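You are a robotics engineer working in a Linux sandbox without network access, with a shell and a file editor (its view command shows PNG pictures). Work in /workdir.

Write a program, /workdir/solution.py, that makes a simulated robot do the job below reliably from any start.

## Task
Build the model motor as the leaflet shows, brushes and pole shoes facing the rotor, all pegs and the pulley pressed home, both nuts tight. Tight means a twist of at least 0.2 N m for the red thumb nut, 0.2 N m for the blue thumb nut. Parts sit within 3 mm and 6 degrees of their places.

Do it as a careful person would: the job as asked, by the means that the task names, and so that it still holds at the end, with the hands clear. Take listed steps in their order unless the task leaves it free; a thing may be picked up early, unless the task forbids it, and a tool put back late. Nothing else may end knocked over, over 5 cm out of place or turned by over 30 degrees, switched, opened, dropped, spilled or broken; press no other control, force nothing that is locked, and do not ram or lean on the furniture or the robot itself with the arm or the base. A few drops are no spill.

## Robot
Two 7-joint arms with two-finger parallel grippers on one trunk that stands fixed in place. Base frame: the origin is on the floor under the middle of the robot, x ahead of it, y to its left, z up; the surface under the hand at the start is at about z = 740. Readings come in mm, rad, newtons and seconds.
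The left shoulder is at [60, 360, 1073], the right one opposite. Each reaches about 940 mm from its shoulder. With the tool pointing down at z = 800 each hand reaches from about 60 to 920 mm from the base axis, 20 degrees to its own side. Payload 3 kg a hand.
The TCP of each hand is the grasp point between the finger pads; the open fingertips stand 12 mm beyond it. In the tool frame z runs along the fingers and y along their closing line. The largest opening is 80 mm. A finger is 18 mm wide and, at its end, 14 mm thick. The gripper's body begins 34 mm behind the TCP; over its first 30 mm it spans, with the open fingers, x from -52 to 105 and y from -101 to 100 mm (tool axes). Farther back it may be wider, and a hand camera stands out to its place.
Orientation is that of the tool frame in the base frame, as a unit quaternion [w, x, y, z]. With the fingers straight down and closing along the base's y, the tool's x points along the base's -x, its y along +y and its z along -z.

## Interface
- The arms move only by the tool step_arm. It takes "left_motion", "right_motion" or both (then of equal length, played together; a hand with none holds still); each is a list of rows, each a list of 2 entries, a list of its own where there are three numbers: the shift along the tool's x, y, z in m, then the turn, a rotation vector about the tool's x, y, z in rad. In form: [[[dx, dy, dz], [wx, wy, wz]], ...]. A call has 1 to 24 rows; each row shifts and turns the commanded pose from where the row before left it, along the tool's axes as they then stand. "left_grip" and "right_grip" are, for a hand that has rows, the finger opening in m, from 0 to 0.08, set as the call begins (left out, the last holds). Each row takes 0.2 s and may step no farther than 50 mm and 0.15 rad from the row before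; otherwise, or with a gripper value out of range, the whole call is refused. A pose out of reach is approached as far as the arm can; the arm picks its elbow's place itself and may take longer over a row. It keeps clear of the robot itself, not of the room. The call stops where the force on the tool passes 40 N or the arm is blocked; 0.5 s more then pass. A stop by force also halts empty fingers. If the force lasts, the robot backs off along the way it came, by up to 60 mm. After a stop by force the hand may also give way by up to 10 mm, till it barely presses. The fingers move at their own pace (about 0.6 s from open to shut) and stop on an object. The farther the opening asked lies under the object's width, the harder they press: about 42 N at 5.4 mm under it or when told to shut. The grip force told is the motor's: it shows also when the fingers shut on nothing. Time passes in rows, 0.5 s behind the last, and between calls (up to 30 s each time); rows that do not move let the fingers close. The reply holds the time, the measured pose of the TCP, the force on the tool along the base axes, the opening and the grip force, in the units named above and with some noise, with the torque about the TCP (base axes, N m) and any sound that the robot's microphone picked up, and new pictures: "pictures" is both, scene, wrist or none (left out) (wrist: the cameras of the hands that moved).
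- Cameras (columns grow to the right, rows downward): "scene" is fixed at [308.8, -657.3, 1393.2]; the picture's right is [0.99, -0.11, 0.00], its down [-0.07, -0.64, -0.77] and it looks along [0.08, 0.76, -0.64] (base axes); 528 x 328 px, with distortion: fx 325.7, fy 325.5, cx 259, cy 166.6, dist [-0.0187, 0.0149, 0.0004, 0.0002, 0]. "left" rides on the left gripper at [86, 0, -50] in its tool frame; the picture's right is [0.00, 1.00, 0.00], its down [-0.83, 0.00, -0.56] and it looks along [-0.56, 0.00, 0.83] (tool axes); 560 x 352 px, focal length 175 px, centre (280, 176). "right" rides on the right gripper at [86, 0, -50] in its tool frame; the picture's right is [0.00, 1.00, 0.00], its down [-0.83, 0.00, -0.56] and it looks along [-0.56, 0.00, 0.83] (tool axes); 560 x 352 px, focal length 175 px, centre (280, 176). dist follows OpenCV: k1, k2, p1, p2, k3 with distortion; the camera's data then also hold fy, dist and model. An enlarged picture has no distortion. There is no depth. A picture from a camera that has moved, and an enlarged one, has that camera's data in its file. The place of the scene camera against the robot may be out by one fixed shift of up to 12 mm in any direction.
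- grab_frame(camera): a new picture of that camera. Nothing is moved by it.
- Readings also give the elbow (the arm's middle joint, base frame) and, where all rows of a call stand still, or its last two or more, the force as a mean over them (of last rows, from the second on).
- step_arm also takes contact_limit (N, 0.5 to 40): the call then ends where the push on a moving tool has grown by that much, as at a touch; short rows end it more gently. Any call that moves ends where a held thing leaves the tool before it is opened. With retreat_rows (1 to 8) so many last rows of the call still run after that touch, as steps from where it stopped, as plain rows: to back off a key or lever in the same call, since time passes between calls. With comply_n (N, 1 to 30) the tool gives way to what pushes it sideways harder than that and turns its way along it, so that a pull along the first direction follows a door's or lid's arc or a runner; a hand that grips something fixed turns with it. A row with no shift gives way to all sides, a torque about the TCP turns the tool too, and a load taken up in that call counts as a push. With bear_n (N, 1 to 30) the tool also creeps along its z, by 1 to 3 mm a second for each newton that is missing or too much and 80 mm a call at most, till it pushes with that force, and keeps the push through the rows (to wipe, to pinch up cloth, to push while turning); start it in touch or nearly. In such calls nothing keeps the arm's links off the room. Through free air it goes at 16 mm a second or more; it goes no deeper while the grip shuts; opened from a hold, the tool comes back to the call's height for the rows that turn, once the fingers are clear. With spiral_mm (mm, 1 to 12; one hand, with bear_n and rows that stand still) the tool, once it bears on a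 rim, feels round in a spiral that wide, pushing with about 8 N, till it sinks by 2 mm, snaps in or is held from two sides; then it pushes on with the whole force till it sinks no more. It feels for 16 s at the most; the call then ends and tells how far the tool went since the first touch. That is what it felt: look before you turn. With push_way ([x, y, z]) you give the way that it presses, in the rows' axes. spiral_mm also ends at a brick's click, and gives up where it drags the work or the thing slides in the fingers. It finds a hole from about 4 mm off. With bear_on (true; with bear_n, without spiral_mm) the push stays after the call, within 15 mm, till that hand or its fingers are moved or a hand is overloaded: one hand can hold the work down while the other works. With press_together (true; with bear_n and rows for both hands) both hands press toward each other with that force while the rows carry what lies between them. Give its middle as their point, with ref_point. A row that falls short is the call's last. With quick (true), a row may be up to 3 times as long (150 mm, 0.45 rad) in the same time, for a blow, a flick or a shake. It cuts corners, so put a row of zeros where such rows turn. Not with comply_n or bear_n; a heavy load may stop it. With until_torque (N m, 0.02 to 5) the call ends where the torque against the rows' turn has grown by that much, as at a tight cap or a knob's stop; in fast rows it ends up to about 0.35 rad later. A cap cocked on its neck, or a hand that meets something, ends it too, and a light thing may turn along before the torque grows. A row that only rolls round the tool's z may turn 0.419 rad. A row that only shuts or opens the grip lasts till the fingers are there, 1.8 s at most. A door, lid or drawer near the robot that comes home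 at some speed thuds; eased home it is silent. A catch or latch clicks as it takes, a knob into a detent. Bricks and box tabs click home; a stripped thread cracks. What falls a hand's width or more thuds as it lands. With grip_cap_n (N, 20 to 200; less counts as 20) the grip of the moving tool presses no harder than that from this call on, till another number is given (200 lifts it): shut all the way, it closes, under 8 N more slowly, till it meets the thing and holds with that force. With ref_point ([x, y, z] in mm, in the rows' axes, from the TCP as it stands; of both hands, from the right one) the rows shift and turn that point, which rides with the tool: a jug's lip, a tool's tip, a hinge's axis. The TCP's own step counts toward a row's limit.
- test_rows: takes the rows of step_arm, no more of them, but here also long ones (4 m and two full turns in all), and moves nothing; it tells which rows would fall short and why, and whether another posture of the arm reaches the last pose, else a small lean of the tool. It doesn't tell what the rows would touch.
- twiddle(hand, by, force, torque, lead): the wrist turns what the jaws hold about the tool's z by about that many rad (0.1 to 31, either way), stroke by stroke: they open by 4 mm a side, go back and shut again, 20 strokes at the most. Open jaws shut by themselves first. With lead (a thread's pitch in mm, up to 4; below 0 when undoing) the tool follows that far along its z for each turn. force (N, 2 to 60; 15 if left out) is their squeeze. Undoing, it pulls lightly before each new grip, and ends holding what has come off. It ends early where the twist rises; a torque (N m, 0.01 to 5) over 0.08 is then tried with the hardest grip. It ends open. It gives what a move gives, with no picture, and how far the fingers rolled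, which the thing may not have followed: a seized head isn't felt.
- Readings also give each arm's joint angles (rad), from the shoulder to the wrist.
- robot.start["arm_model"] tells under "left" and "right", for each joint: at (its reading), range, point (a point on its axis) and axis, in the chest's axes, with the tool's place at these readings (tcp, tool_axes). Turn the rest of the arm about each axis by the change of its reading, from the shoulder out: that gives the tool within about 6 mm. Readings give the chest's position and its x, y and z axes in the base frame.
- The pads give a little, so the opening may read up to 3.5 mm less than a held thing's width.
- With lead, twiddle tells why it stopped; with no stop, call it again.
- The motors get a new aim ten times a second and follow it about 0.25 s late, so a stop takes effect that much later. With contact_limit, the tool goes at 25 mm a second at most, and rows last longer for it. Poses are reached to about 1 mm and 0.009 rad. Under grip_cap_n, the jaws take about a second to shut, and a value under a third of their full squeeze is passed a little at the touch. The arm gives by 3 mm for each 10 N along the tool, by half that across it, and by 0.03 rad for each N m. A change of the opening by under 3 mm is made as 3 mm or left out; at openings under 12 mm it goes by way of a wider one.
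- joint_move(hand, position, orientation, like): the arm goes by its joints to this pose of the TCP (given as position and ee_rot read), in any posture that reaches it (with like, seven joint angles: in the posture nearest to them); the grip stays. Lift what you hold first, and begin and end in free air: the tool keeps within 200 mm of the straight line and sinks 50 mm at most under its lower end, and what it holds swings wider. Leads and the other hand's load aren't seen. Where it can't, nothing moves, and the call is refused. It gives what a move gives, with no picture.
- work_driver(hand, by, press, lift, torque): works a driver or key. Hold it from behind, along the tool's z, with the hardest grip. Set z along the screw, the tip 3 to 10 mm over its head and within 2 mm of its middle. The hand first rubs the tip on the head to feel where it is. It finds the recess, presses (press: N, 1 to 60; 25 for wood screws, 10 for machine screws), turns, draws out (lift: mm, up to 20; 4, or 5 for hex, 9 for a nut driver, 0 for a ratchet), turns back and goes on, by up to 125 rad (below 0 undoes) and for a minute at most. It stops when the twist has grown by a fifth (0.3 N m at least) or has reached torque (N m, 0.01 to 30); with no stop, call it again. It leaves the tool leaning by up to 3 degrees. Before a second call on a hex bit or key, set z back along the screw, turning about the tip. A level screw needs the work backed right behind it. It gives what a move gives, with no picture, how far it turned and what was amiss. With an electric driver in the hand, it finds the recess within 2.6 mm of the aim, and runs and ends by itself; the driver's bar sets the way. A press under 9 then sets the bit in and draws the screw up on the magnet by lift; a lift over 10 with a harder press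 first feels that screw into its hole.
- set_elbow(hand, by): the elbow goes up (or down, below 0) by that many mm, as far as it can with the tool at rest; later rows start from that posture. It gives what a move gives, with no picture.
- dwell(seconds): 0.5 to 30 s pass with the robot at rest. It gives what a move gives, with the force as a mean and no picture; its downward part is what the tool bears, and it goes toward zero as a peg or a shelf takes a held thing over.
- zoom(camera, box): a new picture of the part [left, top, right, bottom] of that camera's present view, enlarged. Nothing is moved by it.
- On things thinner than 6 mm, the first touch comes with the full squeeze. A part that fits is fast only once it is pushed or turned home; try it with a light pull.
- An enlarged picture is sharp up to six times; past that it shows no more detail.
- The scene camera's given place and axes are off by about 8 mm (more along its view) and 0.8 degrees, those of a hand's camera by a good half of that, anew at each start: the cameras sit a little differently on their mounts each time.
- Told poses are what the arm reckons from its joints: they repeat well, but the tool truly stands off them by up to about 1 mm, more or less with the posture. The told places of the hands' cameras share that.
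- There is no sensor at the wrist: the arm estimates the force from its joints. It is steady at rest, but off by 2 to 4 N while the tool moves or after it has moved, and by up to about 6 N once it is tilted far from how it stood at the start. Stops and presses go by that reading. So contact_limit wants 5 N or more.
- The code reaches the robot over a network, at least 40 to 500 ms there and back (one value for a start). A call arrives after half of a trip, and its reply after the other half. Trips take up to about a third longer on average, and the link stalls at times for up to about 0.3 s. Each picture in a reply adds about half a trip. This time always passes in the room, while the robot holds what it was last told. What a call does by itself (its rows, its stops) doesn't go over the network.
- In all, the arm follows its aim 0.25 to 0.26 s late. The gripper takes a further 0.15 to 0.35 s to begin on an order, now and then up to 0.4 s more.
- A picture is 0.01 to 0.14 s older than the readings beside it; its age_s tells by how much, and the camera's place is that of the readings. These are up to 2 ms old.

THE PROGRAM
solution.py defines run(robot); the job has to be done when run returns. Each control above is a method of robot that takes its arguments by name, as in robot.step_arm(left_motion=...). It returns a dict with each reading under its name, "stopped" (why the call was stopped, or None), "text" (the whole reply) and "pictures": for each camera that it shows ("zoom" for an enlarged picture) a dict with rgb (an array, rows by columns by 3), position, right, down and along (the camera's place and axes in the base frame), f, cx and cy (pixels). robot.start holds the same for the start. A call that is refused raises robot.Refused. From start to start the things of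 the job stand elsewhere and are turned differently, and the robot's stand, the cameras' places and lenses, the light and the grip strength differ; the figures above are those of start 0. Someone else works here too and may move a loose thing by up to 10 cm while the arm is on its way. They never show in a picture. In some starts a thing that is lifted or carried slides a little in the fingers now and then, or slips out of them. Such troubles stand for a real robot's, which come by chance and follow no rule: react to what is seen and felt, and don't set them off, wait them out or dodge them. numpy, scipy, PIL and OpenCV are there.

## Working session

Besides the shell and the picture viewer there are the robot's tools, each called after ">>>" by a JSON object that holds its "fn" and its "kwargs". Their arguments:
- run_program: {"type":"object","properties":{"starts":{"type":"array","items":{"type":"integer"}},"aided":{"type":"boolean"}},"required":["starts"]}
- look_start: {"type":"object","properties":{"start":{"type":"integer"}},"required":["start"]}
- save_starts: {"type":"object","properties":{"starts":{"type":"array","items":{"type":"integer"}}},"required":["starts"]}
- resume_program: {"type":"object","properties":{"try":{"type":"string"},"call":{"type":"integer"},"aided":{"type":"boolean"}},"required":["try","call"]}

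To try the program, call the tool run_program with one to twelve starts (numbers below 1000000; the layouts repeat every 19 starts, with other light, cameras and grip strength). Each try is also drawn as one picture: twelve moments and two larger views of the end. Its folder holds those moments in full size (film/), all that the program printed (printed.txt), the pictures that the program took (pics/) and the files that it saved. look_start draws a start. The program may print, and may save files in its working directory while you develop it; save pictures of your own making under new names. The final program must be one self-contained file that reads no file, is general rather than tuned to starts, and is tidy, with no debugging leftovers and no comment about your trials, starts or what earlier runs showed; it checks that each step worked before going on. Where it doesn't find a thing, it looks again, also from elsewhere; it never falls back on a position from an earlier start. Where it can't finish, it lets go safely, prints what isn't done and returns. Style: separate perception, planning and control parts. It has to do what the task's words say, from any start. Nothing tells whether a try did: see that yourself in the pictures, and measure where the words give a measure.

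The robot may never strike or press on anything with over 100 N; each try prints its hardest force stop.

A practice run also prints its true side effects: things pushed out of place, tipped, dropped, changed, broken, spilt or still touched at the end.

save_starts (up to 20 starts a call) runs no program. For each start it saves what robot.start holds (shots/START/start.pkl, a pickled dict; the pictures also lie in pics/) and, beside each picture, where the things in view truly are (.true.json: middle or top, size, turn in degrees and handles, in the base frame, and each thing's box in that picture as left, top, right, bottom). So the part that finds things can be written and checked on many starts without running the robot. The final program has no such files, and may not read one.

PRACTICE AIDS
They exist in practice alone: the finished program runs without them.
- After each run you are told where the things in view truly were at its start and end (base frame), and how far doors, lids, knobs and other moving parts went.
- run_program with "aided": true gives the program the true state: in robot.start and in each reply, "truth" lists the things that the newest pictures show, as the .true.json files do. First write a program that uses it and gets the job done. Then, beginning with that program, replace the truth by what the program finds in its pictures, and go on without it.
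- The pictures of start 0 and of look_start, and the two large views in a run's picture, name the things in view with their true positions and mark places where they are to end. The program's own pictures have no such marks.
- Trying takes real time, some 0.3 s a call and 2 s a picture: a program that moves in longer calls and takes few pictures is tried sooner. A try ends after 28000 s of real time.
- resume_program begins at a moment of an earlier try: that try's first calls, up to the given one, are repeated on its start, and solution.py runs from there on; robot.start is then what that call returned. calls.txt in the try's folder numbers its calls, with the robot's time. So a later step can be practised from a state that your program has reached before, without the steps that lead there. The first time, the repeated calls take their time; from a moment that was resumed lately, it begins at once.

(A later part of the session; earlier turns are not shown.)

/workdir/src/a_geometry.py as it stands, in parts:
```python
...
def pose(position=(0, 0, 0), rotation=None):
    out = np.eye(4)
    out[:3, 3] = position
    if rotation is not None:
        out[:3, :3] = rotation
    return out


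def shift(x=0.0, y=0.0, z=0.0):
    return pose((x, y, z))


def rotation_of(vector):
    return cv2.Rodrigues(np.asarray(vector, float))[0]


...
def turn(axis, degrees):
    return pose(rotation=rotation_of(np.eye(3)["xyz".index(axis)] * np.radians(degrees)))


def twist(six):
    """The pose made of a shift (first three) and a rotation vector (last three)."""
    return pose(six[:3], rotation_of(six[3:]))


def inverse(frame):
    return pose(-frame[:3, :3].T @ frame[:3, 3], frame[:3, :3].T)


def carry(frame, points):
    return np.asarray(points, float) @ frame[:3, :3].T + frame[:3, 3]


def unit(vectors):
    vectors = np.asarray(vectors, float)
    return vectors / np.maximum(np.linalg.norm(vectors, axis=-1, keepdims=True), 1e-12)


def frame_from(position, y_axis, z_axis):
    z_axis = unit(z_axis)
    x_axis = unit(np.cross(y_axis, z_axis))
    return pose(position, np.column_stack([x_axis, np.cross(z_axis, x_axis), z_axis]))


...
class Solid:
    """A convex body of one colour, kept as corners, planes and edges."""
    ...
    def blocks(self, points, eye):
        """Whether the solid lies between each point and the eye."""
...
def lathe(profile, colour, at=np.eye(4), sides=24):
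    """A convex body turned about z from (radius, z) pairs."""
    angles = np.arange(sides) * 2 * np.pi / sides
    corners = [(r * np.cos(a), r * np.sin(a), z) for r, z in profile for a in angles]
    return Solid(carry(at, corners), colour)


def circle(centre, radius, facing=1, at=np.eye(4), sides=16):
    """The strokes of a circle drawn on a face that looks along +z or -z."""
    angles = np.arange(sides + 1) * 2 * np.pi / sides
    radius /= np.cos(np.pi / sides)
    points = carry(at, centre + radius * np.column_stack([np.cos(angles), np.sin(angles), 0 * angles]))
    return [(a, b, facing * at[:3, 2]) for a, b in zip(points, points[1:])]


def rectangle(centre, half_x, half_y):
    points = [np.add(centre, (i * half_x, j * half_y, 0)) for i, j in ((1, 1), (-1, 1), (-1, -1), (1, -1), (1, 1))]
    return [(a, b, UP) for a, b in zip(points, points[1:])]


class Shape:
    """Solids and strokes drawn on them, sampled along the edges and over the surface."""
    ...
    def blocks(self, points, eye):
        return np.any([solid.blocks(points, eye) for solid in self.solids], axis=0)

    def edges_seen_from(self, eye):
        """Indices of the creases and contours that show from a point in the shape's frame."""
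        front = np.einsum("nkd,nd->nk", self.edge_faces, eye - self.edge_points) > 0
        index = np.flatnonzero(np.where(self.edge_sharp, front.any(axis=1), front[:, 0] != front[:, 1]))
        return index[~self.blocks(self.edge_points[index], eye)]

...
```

>>> {"fn": "run_program", "kwargs": {"starts": [0,6,14]}}

```text
start 0: the program ran to its end; ended at 107 s after 82 calls; force stops 0; side effects: none; picture: runs/008_start0/film.png
truly, at the start (base frame, mm): motor rotor middle [383.0, 22.0, 770.0], turned -179.0 degrees; field coil middle [411.0, 184.0, 753.0], turned -107.0 degrees; field coil middle [334.0, -107.0, 753.0], turned 161.0 degrees; steel bridge middle [667.0, 113.0, 745.0], turned -175.0 degrees; black bearing post middle [372.0, 328.0, 747.0], turned 15.0 degrees; white bearing post middle [344.0, -222.0, 747.0], turned 105.0 degrees; black bearing cap middle [308.0, 90.0, 747.0], turned 36.0 degrees; white bearing cap middle [416.0, -135.0, 747.0], turned -151.0 degrees; orange pulley middle [450.0, -249.0, 762.0], turned -173.0 degrees; yellow brush holder middle [475.0, 409.0, 747.0], turned 35.0 degrees; green brush holder middle [302.0, -34.0, 747.0], turned -156.0 degrees; red pole shoe middle [639.0, -42.0, 755.0], turned 118.0 degrees; blue pole shoe middle [600.0, 28.0, 753.0], turned 161.0 degrees; red thumb nut middle [347.0, 161.0, 747.0], turned -115.0 degrees; blue thumb nut middle [467.0, -314.0, 747.0], turned -96.0 degrees; motor parts holder middle [525.0, -155.0, 750.0], turned -90.0 degrees
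truly, at the end (base frame, mm): motor rotor middle [383.0, 22.0, 770.0], turned -179.0 degrees; field coil middle [411.0, 184.0, 753.0], turned -107.0 degrees; field coil middle [334.0, -107.0, 753.0], turned 161.0 degrees; steel bridge middle [667.0, 113.0, 745.0], turned -175.0 degrees; black bearing post middle [372.0, 328.0, 747.0], turned 15.0 degrees; white bearing post middle [344.0, -222.0, 747.0], turned 105.0 degrees; black bearing cap middle [308.0, 90.0, 747.0], turned 36.0 degrees; white bearing cap middle [416.0, -135.0, 747.0], turned -151.0 degrees; orange pulley middle [450.0, -249.0, 762.0], turned -173.0 degrees; yellow brush holder middle [475.0, 409.0, 747.0], turned 35.0 degrees; green brush holder middle [302.0, -34.0, 747.0], turned -156.0 degrees; red pole shoe middle [639.0, -42.0, 755.0], turned 118.0 degrees; blue pole shoe middle [600.0, 28.0, 753.0], turned 161.0 degrees; red thumb nut middle [347.0, 161.0, 747.0], turned -115.0 degrees; blue thumb nut middle [467.0, -314.0, 747.0], turned -96.0 degrees; rotor rest middle [382.0, 19.0, 756.0], turned -89.0 degrees
move right [ 450. -450. 1050.] [449.8, -450.4, 1050.8] None
move left [ 450.  200. 1050.] [450.2, 200.5, 1049.8] None
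move left [543.30881724  50.         892.45752979] [542.2, 49.0, 893.2] None
move left [462.95371185  50.         894.37217708] [463.5, 49.3, 894.6] None
move left [507.69781663  50.         828.05502178] [507.6, 50.5, 827.6] None
move left [401.43056778  50.         985.55826562] [400.8, 49.4, 985.2] None
move left [489.62374839  39.62374839 861.21359943] [490.1, 40.4, 861.6] None
move left [500.          35.32576424 861.21359943] [500.1, 34.8, 861.4] None
move left [500.          50.77987631 937.87029808] [500.1, 51.4, 937.3] None
move left [474.13973805   1.06381084 866.94399631] [473.5, 0.7, 866.9] None
move left [489.62374839  60.37625161 861.21359943] [489.9, 60.8, 860.8] None
move left [500.          64.67423576 861.21359943] [499.2, 64.5, 860.6] None
move left [500.          49.22012369 937.87029808] [500.8, 49.7, 938.0] None
move left [474.13973805  98.93618916 866.94399631] [473.7, 99.0, 867.3] None
move left [419.91392542  50.         873.71858122] [420.2, 50.0, 873.4] None
move left [ 450.  450. 1050.] [449.8, 449.9, 1051.2] None
move right [ 450. -200. 1050.] [450.1, -199.7, 1050.4] None
move right [543.30881724  50.         892.45752979] [543.0, 50.4, 894.1] None
move right [462.95371185  50.         894.37217708] [463.0, 49.9, 894.9] None
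move right [507.69781663  50.         828.05502178] [507.6, 50.1, 828.2] None
move right [401.43056778  50.         985.55826562] [401.8, 50.0, 985.3] None
move right [489.62374839  39.62374839 861.21359943] [489.8, 40.0, 861.6] None
move right [500.          35.32576424 861.21359943] [500.0, 35.4, 860.9] None
move right [500.          50.77987631 937.87029808] [499.8, 50.1, 938.6] None
move right [474.13973805   1.06381084 866.94399631] [474.2, 1.0, 867.2] None
move right [489.62374839  60.37625161 861.21359943] [490.2, 60.5, 860.5] None
move right [492.66288212  62.70826095 861.21359943] [492.3, 62.5, 860.6] None
move right [500.38993816  49.3246073  937.87029808] [500.8, 49.9, 937.7] None
move right [474.13973805  98.93618916 866.94399631] [473.9, 98.9, 866.6] None
move right [419.91392542  50.         873.71858122] [420.0, 49.7, 874.0] None

start 6: the program ran to its end; ended at 99 s after 82 calls; force stops 0; side effects: none; picture: runs/008_start6/film.png
truly, at the start (base frame, mm): motor rotor middle [389.0, -92.0, 770.0], turned -174.0 degrees; field coil middle [635.0, 238.0, 753.0], turned -167.0 degrees; field coil middle [407.0, -254.0, 753.0], turned 176.0 degrees; steel bridge middle [427.0, 200.0, 745.0], turned 74.0 degrees; black bearing post middle [698.0, 80.0, 747.0], turned -133.0 degrees; white bearing post middle [418.0, -337.0, 747.0], turned -129.0 degrees; black bearing cap middle [555.0, 288.0, 747.0], turned -154.0 degrees; white bearing cap middle [396.0, -425.0, 747.0], turned -68.0 degrees; orange pulley middle [526.0, -422.0, 762.0], turned 162.0 degrees; yellow brush holder middle [376.0, 126.0, 747.0], turned 48.0 degrees; green brush holder middle [565.0, -510.0, 747.0], turned -40.0 degrees; red pole shoe middle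 [447.0, 294.0, 755.0], turned -101.0 degrees; blue pole shoe middle [678.0, -159.0, 753.0], turned 38.0 degrees; red thumb nut middle [443.0, 43.0, 747.0], turned 28.0 degrees; blue thumb nut middle [443.0, -519.0, 747.0], turned -12.0 degrees; motor base middle [550.0, -100.0, 751.0], turned -90.0 degrees
truly, at the end (base frame, mm): motor rotor middle [389.0, -92.0, 770.0], turned -174.0 degrees; field coil middle [635.0, 238.0, 753.0], turned -167.0 degrees; field coil middle [407.0, -254.0, 753.0], turned 176.0 degrees; steel bridge middle [427.0, 200.0, 745.0], turned 74.0 degrees; black bearing post middle [698.0, 80.0, 747.0], turned -133.0 degrees; white bearing post middle [418.0, -337.0, 747.0], turned -129.0 degrees; black bearing cap middle [555.0, 288.0, 747.0], turned -154.0 degrees; white bearing cap middle [396.0, -425.0, 747.0], turned -68.0 degrees; orange pulley middle [526.0, -422.0, 762.0], turned 162.0 degrees; yellow brush holder middle [376.0, 126.0, 747.0], turned 48.0 degrees; green brush holder middle [565.0, -510.0, 747.0], turned -40.0 degrees; red pole shoe middle [447.0, 294.0, 755.0], turned -101.0 degrees; blue pole shoe middle [678.0, -159.0, 753.0], turned 38.0 degrees; red thumb nut middle [443.0, 43.0, 747.0], turned 28.0 degrees; blue thumb nut middle [443.0, -519.0, 747.0], turned -12.0 degrees; motor base middle [550.0, -100.0, 751.0], turned -90.0 degrees
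move right [ 450. -450. 1050.] [450.7, -449.9, 1049.6] None
move left [ 450.  200. 1050.] [449.8, 200.4, 1049.4] None
move left [ 593.30881724 -100.          892.45752979] [593.8, -100.8, 893.6] None
move left [ 512.95371185 -100.          894.37217708] [513.5, -100.1, 894.8] None
move left [ 557.69781663 -100.          828.05502178] [558.1, -100.9, 828.7] None
move left [ 451.43056778 -100.          985.55826562] [450.5, -99.8, 984.5] None
move left [ 539.62374839 -110.37625161  861.21359943] [539.3, -109.9, 861.5] None
move left [ 550.         -114.67423576  861.21359943] [549.8, -115.3, 861.2] None
move left [550.         -99.22012369 937.87029808] [550.5, -99.8, 937.9] None
move left [ 524.13973805 -148.93618916  866.94399631] [524.7, -148.6, 866.7] None
move left [539.62374839 -89.62374839 861.21359943] [539.5, -89.7, 861.8] None
move left [550.         -85.32576424 861.21359943] [549.7, -86.1, 861.1] None
move left [ 550.         -100.77987631  937.87029808] [549.5, -100.4, 937.9] None
move left [524.13973805 -51.06381084 866.94399631] [524.6, -50.6, 867.1] None
move left [ 469.91392542 -100.          873.71858122] [470.9, -99.9, 874.0] None
move left [ 450.  450. 1050.] [451.1, 450.2, 1049.0] None
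move right [ 450. -200. 1050.] [449.4, -201.6, 1050.1] None
move right [ 593.30881724 -100.          892.45752979] [592.9, -99.1, 893.1] None
move right [ 512.95371185 -100.          894.37217708] [513.1, -99.0, 894.7] None
move right [ 557.69781663 -100.          828.05502178] [558.4, -99.9, 827.8] None
move right [ 451.43056778 -100.          985.55826562] [452.0, -100.9, 985.0] None
move right [ 539.62374839 -110.37625161  861.21359943] [539.8, -109.6, 861.3] None
move right [ 550.         -114.67423576  861.21359943] [550.0, -114.2, 861.5] None
move right [550.         -99.22012369 937.87029808] [549.8, -98.9, 938.3] None
move right [ 524.13973805 -148.93618916  866.94399631] [524.1, -149.1, 866.1] None
move right [539.62374839 -89.62374839 861.21359943] [540.2, -89.9, 861.7] None
move right [542.66288212 -87.29173905 861.21359943] [542.2, -86.7, 861.0] None
move right [ 550.38993816 -100.6753927   937.87029808] [550.2, -100.6, 938.4] None
move right [524.13973805 -51.06381084 866.94399631] [525.0, -51.1, 866.6] None
move right [ 469.91392542 -100.          873.71858122] [469.4, -100.8, 872.8] None

start 14: the program ran to its end; ended at 100 s after 82 calls; force stops 0; side effects: none; picture: runs/008_start14/film.png
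truly, at the start (base frame, mm): motor rotor middle [374.0, -114.0, 770.0], turned -177.0 degrees; field coil middle [347.0, 199.0, 753.0], turned 11.0 degrees; field coil middle [637.0, -168.0, 753.0], turned 67.0 degrees; steel bridge middle [447.0, 209.0, 745.0], turned -88.0 degrees; black bearing post middle [607.0, 217.0, 747.0], turned 58.0 degrees; white bearing post middle [486.0, -218.0, 756.0], turned -90.0 degrees; black bearing cap middle [647.0, 60.0, 747.0], turned 45.0 degrees; white bearing cap middle [644.0, -66.0, 747.0], turned 135.0 degrees; orange pulley middle [551.0, -445.0, 762.0], turned 167.0 degrees; yellow brush holder middle [350.0, 325.0, 747.0], turned 71.0 degrees; green brush holder middle [381.0, -268.0, 747.0], turned 98.0 degrees; red pole shoe middle [589.0, 326.0, 755.0], turned -65.0 degrees; blue pole shoe middle [612.0, -240.0, 753.0], turned 32.0 degrees; red thumb nut middle [347.0, 28.0, 747.0], turned 95.0 degrees; blue thumb nut middle [303.0, -118.0, 747.0], turned 11.0 degrees; motor base middle [500.0, -100.0, 751.0], turned -90.0 degrees
truly, at the end (base frame, mm): motor rotor middle [374.0, -114.0, 770.0], turned -177.0 degrees; field coil middle [347.0, 199.0, 753.0], turned 11.0 degrees; field coil middle [637.0, -168.0, 753.0], turned 67.0 degrees; steel bridge middle [447.0, 209.0, 745.0], turned -88.0 degrees; black bearing post middle [607.0, 217.0, 747.0], turned 58.0 degrees; white bearing post middle [486.0, -218.0, 756.0], turned -90.0 degrees; black bearing cap middle [647.0, 60.0, 747.0], turned 45.0 degrees; white bearing cap middle [644.0, -66.0, 747.0], turned 135.0 degrees; orange pulley middle [551.0, -445.0, 762.0], turned 167.0 degrees; yellow brush holder middle [350.0, 325.0, 747.0], turned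 71.0 degrees; green brush holder middle [381.0, -268.0, 747.0], turned 98.0 degrees; red pole shoe middle [589.0, 326.0, 755.0], turned -65.0 degrees; blue pole shoe middle [612.0, -240.0, 753.0], turned 32.0 degrees; red thumb nut middle [347.0, 28.0, 747.0], turned 95.0 degrees; blue thumb nut middle [303.0, -118.0, 747.0], turned 11.0 degrees; rotor rest middle [374.0, -117.0, 756.0], turned -87.0 degrees
move right [ 450. -450. 1050.] [449.2, -450.2, 1049.8] None
move left [ 450.  200. 1050.] [449.7, 200.1, 1050.1] None
move left [ 543.30881724 -100.          892.45752979] [543.0, -100.4, 891.6] None
move left [ 462.95371185 -100.          894.37217708] [462.6, -100.5, 894.9] None
move left [ 507.69781663 -100.          828.05502178] [507.2, -99.8, 827.4] None
move left [ 401.43056778 -100.          985.55826562] [400.9, -100.0, 985.7] None
move left [ 489.62374839 -110.37625161  861.21359943] [490.8, -110.3, 862.3] None
move left [ 500.         -114.67423576  861.21359943] [499.9, -115.1, 861.5] None
move left [500.         -99.22012369 937.87029808] [498.5, -99.2, 937.6] None
move left [ 474.13973805 -148.93618916  866.94399631] [473.4, -150.3, 867.5] None
move left [489.62374839 -89.62374839 861.21359943] [490.0, -88.7, 862.0] None
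move left [500.         -85.32576424 861.21359943] [500.3, -85.3, 861.2] None
move left [ 500.         -100.77987631  937.87029808] [500.2, -100.1, 937.7] None
move left [474.13973805 -51.06381084 866.94399631] [474.1, -51.5, 867.9] None
move left [ 419.91392542 -100.          873.71858122] [419.6, -100.4, 874.3] None
move left [ 450.  450. 1050.] [447.4, 450.2, 1050.1] None
move right [ 450. -200. 1050.] [451.6, -199.5, 1050.2] None
move right [ 543.30881724 -100.          892.45752979] [543.0, -100.0, 893.0] None
move right [ 462.95371185 -100.          894.37217708] [463.4, -100.5, 894.7] None
move right [ 507.69781663 -100.          828.05502178] [507.6, -100.3, 828.0] None
move right [ 401.43056778 -100.          985.55826562] [402.1, -100.8, 986.4] None
move right [ 489.62374839 -110.37625161  861.21359943] [489.9, -109.9, 861.2] None
move right [ 500.         -114.67423576  861.21359943] [499.8, -114.7, 861.6] None
move right [500.         -99.22012369 937.87029808] [499.8, -100.1, 936.8] None
move right [ 474.13973805 -148.93618916  866.94399631] [474.2, -149.4, 867.2] None
move right [489.62374839 -89.62374839 861.21359943] [489.5, -89.5, 861.2] None
move right [492.66288212 -87.29173905 861.21359943] [492.4, -86.8, 861.5] None
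move right [ 500.38993816 -100.6753927   937.87029808] [500.8, -101.2, 938.3] None
move right [474.13973805 -51.06381084 866.94399631] [474.8, -51.1, 866.5] None
move right [ 419.91392542 -100.          873.71858122] [418.9, -100.0, 873.7] None
```

```bash
ls /workdir/runs; ls -l --time-style=full-iso /workdir/runs/*/cal.pkl /workdir/runs/0{08,09,10}*/solution.py
```

```text
002_start1
003_start0
004_start0
005_start0
006_start0
007_start0
008_start0
008_start14
008_start6
-rw-r--r-- 1 agent agent 15433815 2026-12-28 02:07:33.000145837 +0000 /workdir/runs/008_start0/cal.pkl
-rw-r--r-- 1 agent agent     2881 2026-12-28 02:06:19.710534917 +0000 /workdir/runs/008_start0/solution.py
-rw-r--r-- 1 agent agent 15433805 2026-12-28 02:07:29.472145708 +0000 /workdir/runs/008_start14/cal.pkl
-rw-r--r-- 1 agent agent     2881 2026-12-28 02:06:20.097162844 +0000 /workdir/runs/008_start14/solution.py
-rw-r--r-- 1 agent agent 15433893 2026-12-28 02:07:29.540145711 +0000 /workdir/runs/008_start6/cal.pkl
-rw-r--r-- 1 agent agent     2881 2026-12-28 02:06:19.920574035 +0000 /workdir/runs/008_start6/solution.pyls: cannot access '/workdir/runs/009*/solution.py': No such file or directory
ls: cannot access '/workdir/runs/010*/solution.py': No such file or directory
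```

```bash
cd /workdir; cat > dev/common.py <<'E'
import sys, pickle, glob, os, json, time
import numpy as np, cv2
from PIL import Image
np.set_printoptions(precision=2,suppress=True,linewidth=200)
def load(upto='z'):
    g={'__name__':'sol'}
    import types
    m=types.ModuleType('sol'); sys.modules['sol']=m
    for f in sorted(glob.glob('/workdir/src/*.py')):
        if os.path.basename(f)[0]<=upto: exec(compile(open(f).read(),f,'exec'),m.__dict__)
    return {k:v for k,v in m.__dict__.items() if not k.startswith('__')}
def tile(ims,nc,out):
    w=max(i.shape[1] for i in ims);h=max(i.shape[0] for i in ims)
    M=np.zeros((h*((len(ims)+nc-1)//nc),w*nc,3),np.uint8)
    for i,im in enumerate(ims): M[(i//nc)*h:(i//nc)*h+im.shape[0],(i%nc)*w:(i%nc)*w+im.shape[1]]=im if im.ndim==3 else im[...,None]
    Image.fromarray(M).save(out)
E
cat > dev/cal1.py <<'E'
from common import *
globals().update(load('a'))
from scipy.spatial.transform import Rotation as Rot
def campose(p):
    R=np.column_stack([p['right'],p['down'],p['along']]); u,_,vt=np.linalg.svd(R); return pose(p['position'],u@vt)
def q2R(q): return Rot.from_quat([q[1],q[2],q[3],q[0]]).as_matrix()
def proj(p,C,P):
    q=carry(inverse(C),P); return q[:,:2]/q[:,2:]*p['f']+[p['cx']-.5,p['cy']-.5]
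def rect(p,C,F,xs,ys,res):
    X,Y=np.meshgrid(np.arange(*xs,res),np.arange(ys[1],ys[0],-res))
    uv=proj(p,C,carry(F,np.c_[X.ravel(),Y.ravel(),0*X.ravel()])).astype(np.float32).reshape(*X.shape,2)
    return cv2.remap(p['rgb'],uv[...,0],uv[...,1],cv2.INTER_CUBIC)
H=np.array([(x,y,0.) for x,ys in ((-74,(-15,15)),(58,(-15,15)),(-38,(-40,-26,26,40)),(0.5,(-33,33)),(19.5,(-33,33))) for y in ys])
def holes(p,C,B,H):
    res=0.25
    im=rect(p,C,B,(-110,110),(-80,80),res).astype(np.float32).mean(2)
    k=np.hypot(*np.mgrid[-24:25,-24:25])*res
    K=-(k<2.3).astype(np.float32)/(k<2.3).sum()+((k>3)&(k<5.5)).astype(np.float32)/((k>3)&(k<5.5)).sum()
    r=cv2.filter2D(im,-1,K.astype(np.float32))
    ij=np.round(np.c_[(80-H[:,1])/res,(H[:,0]+110)/res]).astype(int)
    S=sum(r[i-40:i+41,j-40:j+41] for i,j in ij); a,b=np.unravel_index(S.argmax(),S.shape)
    out=[]
    for i,j in ij+[a-40,b-40]:
        w=r[i-6:i+7,j-6:j+7]; c,d=np.unravel_index(w.argmax(),w.shape); i+=c-6;j+=d-6
        # refine on the outer ring or the dark disc by its centroid
        pa=im[i-16:i+17,j-16:j+17]; rr=np.hypot(*np.mgrid[-16:17,-16:17])*res
        lo=np.median(pa[rr<1.5]); hi=np.median(pa[(rr>3)&(rr<3.7)])
        m=np.clip((lo+(hi-lo)*.6-pa)/((hi-lo)*.3+1e-6),0,1)*(rr<3.6)
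        yy,xx=np.mgrid[-16:17,-16:17]
        ok=r[i,j]>25 and m.sum()>50
        i2=i+(m*yy).sum()/(m.sum()+1e-9);j2=j+(m*xx).sum()/(m.sum()+1e-9)
        out.append([*proj(p,C,carry(B,[[j2*res-110,80-i2*res,0]]))[0],ok])
    return np.array(out)
if __name__=='__main__':
  for s,c in ((0,(500,50)),(6,(550,-100)),(14,(500,-100))):
    d=pickle.load(open(f'/workdir/runs/008_start{s}/cal.pkl','rb'))
    B=shift(*c,762)@turn('z',-90)
    M=pose((86,0,-50),np.column_stack([[0,1,0],unit([-.827,0,-.5623]),unit([-.5623,0,.827])]))
    for h in ('left','right'):
      dd=[x for x in d if x[0]==h]
      obs=[holes(p,campose(p),B,H) for _,p,_ in dd]
      for mode in ('cam','tcp'):
        Cs=[campose(p) if mode=='cam' else pose(np.array(r[h+'_position'])+campose(p)[:3,:3]@M[:3,:3].T@M[:3,3],campose(p)[:3,:3]) for _,p,r in dd]
        def f(x,ret=False):
            Bx=B@twist(np.r_[x[6:9],0,0,x[9]]); o=[]
            for (_,p,_),C,ob in zip(dd,Cs,obs):
                C=C@twist(x[:6]); P=carry(Bx,H); z=carry(inverse(C),P)[:,2:]
                o.append(((proj(p,C,P)-ob[:,:2])*z/p['f'])[ob[:,2]>0])
            return o if ret else np.concatenate(o).ravel()
        r=least_squares(f,np.zeros(10),loss='soft_l1',f_scale=.3)
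        print(s,h,mode,r.x[:3],np.degrees(r.x[3:6]),r.x[6:9],np.degrees(r.x[9]).round(2),'rms',np.sqrt(np.mean(np.minimum(r.fun**2,1))).round(3))
        if s==0: print('   ',np.array([np.median(o,0) for o in f(r.x,True)]).T)
        if s==0 and h=='left' and mode=='cam':
            p=dd[0][1]; Image.fromarray(rect(p,Cs[0]@twist(r.x[:6]),B@twist(np.r_[r.x[6:9],0,0,r.x[9]]),(-100,100),(-70,70),.2)).save('/workdir/tmp/a.png')
            print(np.median([o for o in f(r.x,True) if len(o)==12],0).T)
E
cd dev; python3 cal1.py
```

```text
0 left cam [  3.65   3.46 -10.11] [-0.12  0.34 -1.45] [-0.31  0.25  0.77] 1.33 rms 0.405
    [[ 0.31 -0.07 -0.16 -0.05 -0.03  0.14 -0.04  0.02  0.03 -0.15  0.08  0.13 -0.38]
 [-0.11  0.08 -0.12  0.01 -0.02 -0.04  0.04  0.27  0.27  0.01 -0.    0.25  0.09]]
[[ 0.25  0.24 -0.01  0.05  0.12  0.11  0.08  0.03  0.05 -0.13  0.09 -0.14]
 [ 0.18  0.25 -0.03  0.13 -0.06  0.07  0.14  0.34 -0.19  0.32 -0.21 -0.05]]
0 left tcp [  3.44   3.49 -10.4 ] [-0.13  0.42 -1.42] [-0.4   0.15  0.49] 1.33 rms 0.4
    [[ 0.22 -0.06 -0.07 -0.11 -0.09  0.04  0.12  0.04 -0.02 -0.17 -0.    0.14  0.02]
 [ 0.04  0.02 -0.04  0.06 -0.02 -0.07 -0.03  0.27  0.13 -0.15 -0.05  0.32  0.24]]
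0 right cam [ 0.26 -1.92  8.13] [-0.24 -0.64  0.27] [0.21 0.83 0.16] -0.23 rms 0.248
    [[-0.01  0.14  0.27 -0.06 -0.28  0.09  0.05  0.05  0.02  0.04  0.08 -0.22  0.  ]
 [ 0.12 -0.1  -0.27 -0.02  0.16  0.08  0.1   0.24 -0.03  0.12 -0.08 -0.18 -0.07]]
0 right tcp [ 0.41 -2.02  7.7 ] [-0.26 -0.69  0.33] [-0.01  0.14  0.53] -0.32 rms 0.239
    [[ 0.05  0.06  0.23  0.09 -0.14  0.13 -0.18 -0.02 -0.18  0.12 -0.07 -0.04  0.05]
 [-0.   -0.03 -0.09  0.11  0.03  0.14 -0.06  0.12  0.    0.14 -0.02 -0.1  -0.12]]
6 left cam [ 1.09  3.   -4.25] [-0.03 -0.08  0.44] [-0.4  -0.48  0.29] -0.15 rms 0.137
6 left tcp [ 1.15  3.17 -4.94] [-0.02 -0.11  0.53] [-0.21 -0.46  0.08] -0.25 rms 0.128
6 right cam [ 1.57 -1.33 -5.84] [ 0.25  0.03 -0.03] [-0.8  -0.8  -0.63] -0.19 rms 0.155
6 right tcp [ 1.57 -1.01 -6.3 ] [ 0.31  0.01 -0.01] [-0.46 -0.02 -0.15] -0.21 rms 0.119
14 left cam [-1.01  1.35  1.91] [ 0.13 -0.21  0.32] [-0.11  0.15  0.55] -0.31 rms 0.15
14 left tcp [-0.98  1.44  1.29] [ 0.07 -0.21  0.27] [-0.05  0.16  0.36] -0.25 rms 0.143
14 right cam [ 3.31 -3.23 -4.74] [-0.43 -0.15 -0.16] [-1.14  0.42 -0.38] -0.21 rms 0.142
14 right tcp [ 3.07 -3.26 -5.2 ] [-0.43 -0.15 -0.1 ] [-0.41 -0.07  0.07] -0.27 rms 0.174
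```

View /workdir/tmp/a.png

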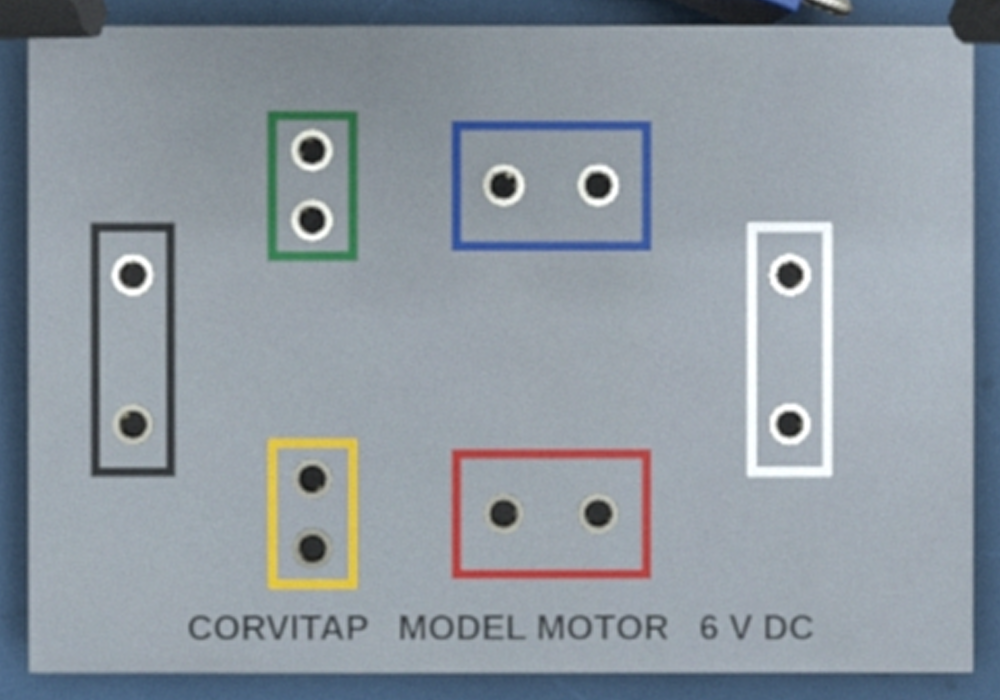

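```bash
cd /workdir/src; cat > b_kit.py <<'E'


# ======================================================================================
# The kit. Every part is described as it stands in the finished motor: z up, x along the
# rotor towards the pulley, the origin in the middle of the face that it sits on.
# ======================================================================================

AXIS_HEIGHT = 38.0
ALONG_X = turn("y", 90)


def peg(x, y, length):
    return lathe([(2, 0), (2, 1.6 - length), (0.8, -length)], "metal", shift(x, y), sides=12)


def post_shape(colour):
    solids = [box((-7, 7), (-24, 24), (0, 29), colour), box((-7, 7), (-8.4, 8.4), (29, 33.5), "brass")]
    strokes = [((x, y, 29), (x, 8.4 * np.sign(y), 29), (np.sign(x), 0, 0)) for x in (-7, 7) for y in (-24, 24)]
    for side in (-1, 1):
        cheek = [(4.4, 33.5), (8.4, 33.5), (8.4, 42), (6.6, 42), (4.4, 39.5)]
        solids += [box((-7, 7), (8.4 * side, 24 * side), (29, 43), colour), peg(0, 15 * side, 12),
                   Solid([(x, y * side, z) for x in (-7, 7) for y, z in cheek], "brass")]
        strokes += circle(np.array([0, 15 * side, 43]), 4.0)
    for x in (-7, 7):
        rim = [(x, -8.4, 42), (x, -8.4, 29), (x, 8.4, 29), (x, 8.4, 42)]
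        strokes += [(a, b, (np.sign(x), 0, 0)) for a, b in zip(rim, rim[1:])]
    return Shape(solids, [tuple(np.array(v, float) for v in stroke) for stroke in strokes])


def cap_shape(colour):
    return Shape([box((-6.8, 6.8), (-23.8, 23.8), (0.2, 13.8), colour), peg(0, -15, 10), peg(0, 15, 10)])


def brush_shape(colour):
    return Shape([box((-6.8, 6.8), (-12.8, 12.8), (0.2, 49.8), colour), peg(0, -7, 12), peg(0, 7, 12),
                  box((-4, 4), (13, 19), (34, 42), "brass"), box((-3, 3), (19, 23), (35, 41), "black")])


def shoe_shape(colour):
    lip = [(11, 38), (11, 56), (19, 56), (19, 55), (13.5, 47)]
    return Shape([box((-18, 18), (-11, 11), (0, 56), colour), peg(-9.5, 0, 12), peg(9.5, 0, 12),
                  Solid([(x, y, z) for x in (-18, 18) for y, z in lip], colour),
                  lathe([(8, 56), (8, 84)], "iron"), lathe([(3, 84), (3, 105)], "metal", sides=12)])


def rotor_shape():
    def drum(profile, colour):
        return lathe(profile, colour, ALONG_X)

    return Shape([drum([(4, -86), (4, 87)], "metal"), drum([(7, -66), (7, -61)], "brass"),
                  drum([(7, 45), (7, 50)], "brass"), drum([(9, -50), (9, -26)], "copper"),
                  drum([(12, -17), (18, -13), (18, -10)], "copper"), drum([(20, -10), (20, 30)], "iron"),
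                  drum([(18, 30), (18, 33), (12, 37)], "copper")])


def pulley_shape():
    profiles = [[(17, -8), (17, -6), (13, -2)], [(13, -2), (13, 2)], [(13, 2), (17, 6), (17, 8)]]
    return Shape([lathe(profile, "orange", ALONG_X, sides=32) for profile in profiles],
                 circle(np.array([0, 0, -8.0]), 4.5, -1, ALONG_X))


def coil_shape():
    return Shape([lathe([(18.5, 0), (18.5, 2)], "black", sides=32), lathe([(17.5, 2), (17.5, 25)], "copper", sides=32),
                  lathe([(18.5, 25), (18.5, 27)], "black", sides=32)],
                 circle(np.array([0, 0, 27.0]), 8.5) + circle(np.zeros(3), 8.5, -1))


def bridge_shape():
    holes = [circle(np.array([0, y, z]), 4.0, facing) for y in (-33, 33) for z, facing in ((10, 1), (0, -1))]
    return Shape([box((-12, 12), (-47, 47), (0, 10), "metal")], sum(holes, []))


def nut_shape(colour):
    return Shape([lathe([(12.7, 0), (12.7, 14)], colour, sides=32)],
                 circle(np.array([0, 0, 14.0]), 3.1) + circle(np.zeros(3), 3.1, -1))


SOCKETS = [(x, y * side, 0.0) for x, y in ((-74, 15), (58, 15), (-38, 26), (-38, 40), (0.5, 33), (19.5, 33))
           for side in (-1, 1)]


def base_shape():
    strokes = [stroke for socket in SOCKETS for stroke in circle(np.array(socket), 2.6)]
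    for x, y, half_x, half_y in ((-74, 0, 8.5, 25.5), (58, 0, 8.5, 25.5), (-38, -33, 9, 15), (-38, 33, 9, 15),
                                 (10, -33, 20, 13), (10, 33, 20, 13)):
        strokes += rectangle((x, y, 0), half_x, half_y) + rectangle((x, y, 0), half_x - 1.6, half_y - 1.6)
    return Shape([box((-95, 95), (-65, 65), (-22, 0), "grey")], strokes, spacing=2.5)
E
cat > c_vision.py <<'E'


# ======================================================================================
# Perception: pictures, and fitting shapes to them
# ======================================================================================

NOMINAL_MOUNT = frame_from((86, 0, -50), (-0.827, 0, -0.5623), (-0.5623, 0, 0.827))


def sample(image, pixels):
    """Bilinear look-up of an image at an array of (column, row)."""
    grid = pixels.astype(np.float32).reshape(len(pixels), -1, 2)
    values = cv2.remap(image, grid, None, cv2.INTER_LINEAR, borderMode=cv2.BORDER_REPLICATE)
    return values.reshape(pixels.shape[:-1] + image.shape[2:])


class View:
    """One undistorted picture of a hand camera, with what may stand in its way."""

    def __init__(self, picture, tool, mount, hiders=()):
        self.rgb = picture["rgb"]
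        self.focal = picture["f"]
        self.centre = np.array([picture["cx"], picture["cy"]]) - 0.5
        self.size = np.array(self.rgb.shape[1::-1])
        self.tool = tool
        self.camera = tool @ mount
        self.hiders = list(hiders)
        self.smooth = cv2.GaussianBlur(self.rgb.astype(np.float32), (0, 0), 1.0)
        self.slopes = [cv2.Sobel(self.smooth, -1, *order, scale=1 / 8) for order in ((1, 0), (0, 1))]
        self.grain = max(float(np.median(np.linalg.norm(self.slopes[0], axis=2))), 0.35)

    def pixels(self, in_camera):
        return in_camera[..., :2] / np.maximum(in_camera[..., 2:], 1.0) * self.focal + self.centre

    def project(self, points):
        return self.pixels(carry(inverse(self.camera), points))

    def rays(self, pixels):
        flat = (np.asarray(pixels, float) - self.centre) / self.focal
        return np.concatenate([flat, np.ones_like(flat[..., :1])], axis=-1) @ self.camera[:3, :3].T

    def on_level(self, pixels, height):
        rays, eye = self.rays(pixels), self.camera[:3, 3]
        return eye + rays * (height - eye[2]) / np.minimum(rays[..., 2:], -1e-3)

    def contains(self, pixels, margin=2):
        return np.all((pixels >= margin) & (pixels <= self.size - 1 - margin), axis=-1)

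    def shows(self, points, others=()):
        """Which points are in the picture and not behind a known thing."""
        free = self.contains(self.project(points))
        eye = self.camera[:3, 3]
        for shape, frame in [*self.hiders, *others]:
            towards, to_middle = unit(points - eye), carry(frame, shape.middle) - eye
            near = free & (np.linalg.norm(np.cross(towards, to_middle), axis=1) < shape.radius)
            if near.any():
                back = inverse(frame)
                free[near] = ~shape.blocks(carry(back, points[near]), carry(back, eye))
        return free

    def strength(self, contrast):
        """0 to 1: how surely a colour slope is an edge and not grain or shading."""
        return contrast ** 2 / (contrast ** 2 + (1.5 + 3 * self.grain) ** 2)


@dataclass
class Matches:
    """Points of a shape's edges, and the lines in a picture on which they were found."""
    points: np.ndarray
    normals: np.ndarray
    targets: np.ndarray
    strengths: np.ndarray
    weights: np.ndarray
    scales: np.ndarray

    def misfit(self, view, in_camera):
        """Distance of each point from its line, in mm at the thing."""
        return (np.sum(view.pixels(carry(in_camera, self.points)) * self.normals, axis=1) - self.targets) * self.scales


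def match_edges(shape, view, in_camera, reach, others=()):
    """Looks across each visible edge, up to reach mm to either side, for the likeliest slope."""
    index = shape.edges_seen_from(inverse(in_camera)[:3, 3])
    index = index[view.shows(carry(view.camera @ in_camera, shape.edge_points[index]), others)]
    if len(index) < 5:
        return None
    points = shape.edge_points[index]
    seen = carry(in_camera, points)
    pixels, scales = view.pixels(seen), seen[:, 2] / view.focal
    along = view.pixels(carry(in_camera, points + 0.1 * shape.edge_tangents[index])) - pixels
    weights = shape.edge_weights[index] * np.minimum(np.linalg.norm(along, axis=1) * scales / 0.1, 1.0)
    along = unit(along)
    normals = along[:, ::-1] * (1, -1)
    span = max(reach / np.median(scales), 2.0)
    offsets = np.arange(-np.ceil(span) - 1, np.ceil(span) + 2)
    grid = pixels[:, None] + offsets[:, None] * normals[:, None]
    gx, gy = (sum(sample(slope, grid + k * along[:, None]) for k in (-1.5, 0, 1.5)) / 3 for slope in view.slopes)
    across = np.linalg.norm(gx * normals[:, :1, None] + gy * normals[:, 1:, None], axis=2)
    askew = np.linalg.norm(gx * along[:, :1, None] + gy * along[:, 1:, None], axis=2)
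    before, middle, after = across[:, :-2], across[:, 1:-1], across[:, 2:]
    strengths = view.strength(np.maximum(across - askew, 0)[:, 1:-1]) * ((middle >= before) & (middle > after))
    best = np.argmax(strengths * middle ** 0.3 * np.exp(-(offsets[1:-1] / span) ** 2), axis=1)
    rows = np.arange(len(best))
    a, b, c = before[rows, best], middle[rows, best], after[rows, best]
    found = offsets[1:-1][best] + np.clip((a - c) / np.minimum(2 * (a - 2 * b + c), -1e-6), -0.5, 0.5)
    return Matches(points, normals, np.sum(pixels * normals, axis=1) + found, strengths[rows, best], weights, scales)


def align(shape, views, in_camera, spread, reaches, others=()):
    """Finds the parameters for which in_camera(parameters, view) lays the shape on its edges.

    The parameters start at zero and are held to about +- spread; reaches narrows the search round by round.
    """
    spread = np.asarray(spread, float)
    values = np.zeros(len(spread))
    nudges = np.diag(spread * 1e-3)
    for reach in reaches:
        found = [(view, match_edges(shape, view, in_camera(values, view), reach, others)) for view in views]
        found = [(view, matches) for view, matches in found if matches is not None]
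        if not found:
            break
        trust = np.concatenate([matches.strengths * matches.weights for _, matches in found])
        noise = np.concatenate([np.maximum(0.35 * reach, 0.7 * matches.scales) for _, matches in found])

        def misfits(parameters):
            return np.concatenate([matches.misfit(view, in_camera(parameters, view)) for view, matches in found])

        errors = misfits(values)
        jacobian = np.column_stack([(misfits(values + nudge) - errors) * 1e3 for nudge in nudges])
        step = np.zeros(len(spread))
        for _ in range(4):
            weights = trust / (1 + ((errors + jacobian @ step) / noise) ** 2) ** 2 / (2 * noise) ** 2
            normal = jacobian.T @ (weights[:, None] * jacobian) + np.eye(len(spread))
            step = -np.linalg.solve(normal, jacobian.T @ (weights * errors) + values / spread)
        values = values + step * spread
    return values


def edge_support(shape, views, frame, others=()):
    """The share of the visible edges that the pictures bear out, and their length in samples."""
    borne = total = 0.0
    for view in views:
        in_camera = inverse(view.camera) @ frame
        matches = match_edges(shape, view, in_camera, 0.8, others)
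        if matches is not None:
            close = np.exp(-(matches.misfit(view, in_camera) / np.maximum(0.7, 1.5 * matches.scales)) ** 2)
            borne += np.sum(matches.weights * matches.strengths * close)
            total += np.sum(matches.weights)
    return borne / max(total, 1.0), total


def about_middle(shape, frame, six):
    """The pose moved by a shift and a turn about the shape's middle, both along the outer axes."""
    middle = carry(frame, shape.middle)
    return pose(middle + six[:3], rotation_of(six[3:])) @ pose(-middle) @ frame


def fit_pose(shape, views, frame, spread, reaches=(3, 3, 2, 1.2, 0.8, 0.6), others=()):
    """Refines a pose in the base frame; spread holds three lengths and three angles in degrees."""
    def in_camera(six, view):
        return inverse(view.camera) @ about_middle(shape, frame, six)

    spread = np.r_[spread[:3], np.radians(spread[3:])]
    return about_middle(shape, frame, align(shape, views, in_camera, spread, reaches, others))
E
cd ../dev; cat >> common.py <<'E'
def overlay(view,items,S,scale=1,col=(255,0,255)):
    im=cv2.resize(view.rgb,None,fx=scale,fy=scale,interpolation=cv2.INTER_CUBIC).copy()
    for shape,frame in items:
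        idx=shape.edges_seen_from(S['carry'](S['inverse'](frame),view.camera[:3,3]))
        P=S['carry'](frame,shape.edge_points[idx]); P=P[view.shows(P)]
        for u,v in (view.project(P)+.5)*scale-.5:
            cv2.circle(im,(int(round(u*16)),int(round(v*16))),int(8*scale),col,-1,cv2.LINE_AA,4)
    return im
E
cat > cal2.py <<'E'
from common import *
S=load('c');globals().update(S)
from cal1 import campose
base=base_shape()
def mkview(p,r,h,mount):
    C=campose(p); tool=C@inverse(NOMINAL_MOUNT)
    if r: tool[:3,3]=r[h+'_position']
    return View(p,tool,mount)
def calib(views,B):
    def inc(x,v): return inverse(v.tool@NOMINAL_MOUNT@twist(x[:6]))@B@twist(np.r_[x[6:9],0,0,x[9]])
    x=align(base,views,inc,[5,5,8,.01,.01,.01,5,5,1,.02],[12,12,8,8,5,5,3,3,2,1,.8,.6,.6])
    return NOMINAL_MOUNT@twist(x[:6]),B@twist(np.r_[x[6:9],0,0,x[9]]),x
if __name__=='__main__':
  mounts={}
  for s,c in ((0,(500,50)),(6,(550,-100)),(14,(500,-100))):
    d=pickle.load(open(f'/workdir/runs/008_start{s}/cal.pkl','rb'))
    for h in ('left','right'):
        t=time.time()
        views=[mkview(p,r,h,NOMINAL_MOUNT) for hh,p,r in d if hh==h]
        M,B,x=calib(views,shift(*c,762)@turn('z',-90))
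        for v in views: v.camera=v.tool@M
        mounts[s,h]=M
        print(s,h,x[:3],np.degrees(x[3:6]),x[6:9],np.degrees(x[9]).round(2),edge_support(base,views,B),time.time()-t)
        print(np.array([(fit_pose(base,[v],B,[2,2,.01,.01,.01,1],(1,.8,.6))-B)[:2,3] for v in views]).T)
        if s==6 and h=='left': tile([overlay(views[2],[(base,B)],S,3)],1,'/workdir/tmp/a.png')
  pickle.dump(mounts,open('/workdir/tmp/mounts.pkl','wb'))
E
python3 cal2.py
```

```text
0 left [  4.04   4.13 -11.51] [ 0.    0.27 -0.23] [-0.36  0.18  0.12] 0.12 (np.float64(0.8788624437953816), np.float64(10456.382780464399)) 1.293851613998413
[[-0.05 -0.02  0.02 -0.12 -0.15 -0.02  0.12 -0.2   0.24  0.05 -0.    0.02 -0.29]
 [ 0.05 -0.03 -0.02  0.07  0.13 -0.05  0.16 -0.01 -0.06 -0.12 -0.   -0.02 -0.17]]
0 right [ 0.16 -2.1   8.32] [-0.28 -0.64  0.04] [0.09 0.13 0.54] 0.0 (np.float64(0.9149671615380217), np.float64(10063.114259918942)) 1.3668129444122314
[[ 0.01  0.03  0.01 -0.17 -0.01  0.1  -0.12 -0.06  0.08 -0.04  0.05  0.04  0.23]
 [-0.15 -0.11  0.1   0.03 -0.03 -0.09  0.12  0.01  0.11  0.    0.06 -0.02  0.05]]
6 left [ 1.17  3.27 -5.04] [-0.   -0.11  0.25] [-0.23 -0.47  0.13] 0.02 (np.float64(0.9016063111948013), np.float64(10222.765912054827)) 1.1771881580352783
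[[ 0.01 -0.04 -0.02  0.11 -0.03 -0.01 -0.02  0.06  0.14 -0.13  0.05 -0.03 -0.19]
 [ 0.01  0.17  0.05 -0.04 -0.05  0.05  0.01 -0.11 -0.04 -0.11  0.21 -0.07 -0.06]]
6 right [ 1.55 -0.98 -6.3 ] [ 0.32  0.01 -0.21] [-0.47 -0.03 -0.1 ] -0.02 (np.float64(0.875485864583873), np.float64(10600.97778152565)) 1.2227842807769775
[[-0.01  0.    0.02  0.06 -0.02 -0.05  0.06  0.07  0.    0.01 -0.05 -0.2  -0.02]
 [ 0.16  0.04 -0.17 -0.06 -0.06  0.15 -0.01 -0.02  0.02 -0.11  0.1   0.08 -0.15]]
14 left [-0.97  1.49  1.14] [ 0.08 -0.21  0.07] [-0.05  0.16  0.39] -0.07 (np.float64(0.8901467040383121), np.float64(10176.587249381308)) 1.2261073589324951
[[ 0.14  0.15 -0.16 -0.04  0.12 -0.06  0.04 -0.02 -0.16 -0.02 -0.02 -0.04 -0.42]
 [ 0.07  0.05  0.12  0.03 -0.06 -0.01 -0.08  0.15 -0.05 -0.17  0.08 -0.13 -0.13]]
14 right [ 3.11 -3.26 -5.29] [-0.42 -0.15 -0.26] [-0.43 -0.1   0.08] -0.12 (np.float64(0.8703587405958203), np.float64(10571.92381132929)) 1.1921260356903076
[[ 0.18  0.16 -0.04 -0.03  0.03  0.01 -0.1  -0.03  0.11 -0.09 -0.   -0.23 -0.06]
 [ 0.04  0.17 -0.14 -0.21  0.15  0.03 -0.06  0.08  0.03  0.04  0.19 -0.11 -0.4 ]]
```

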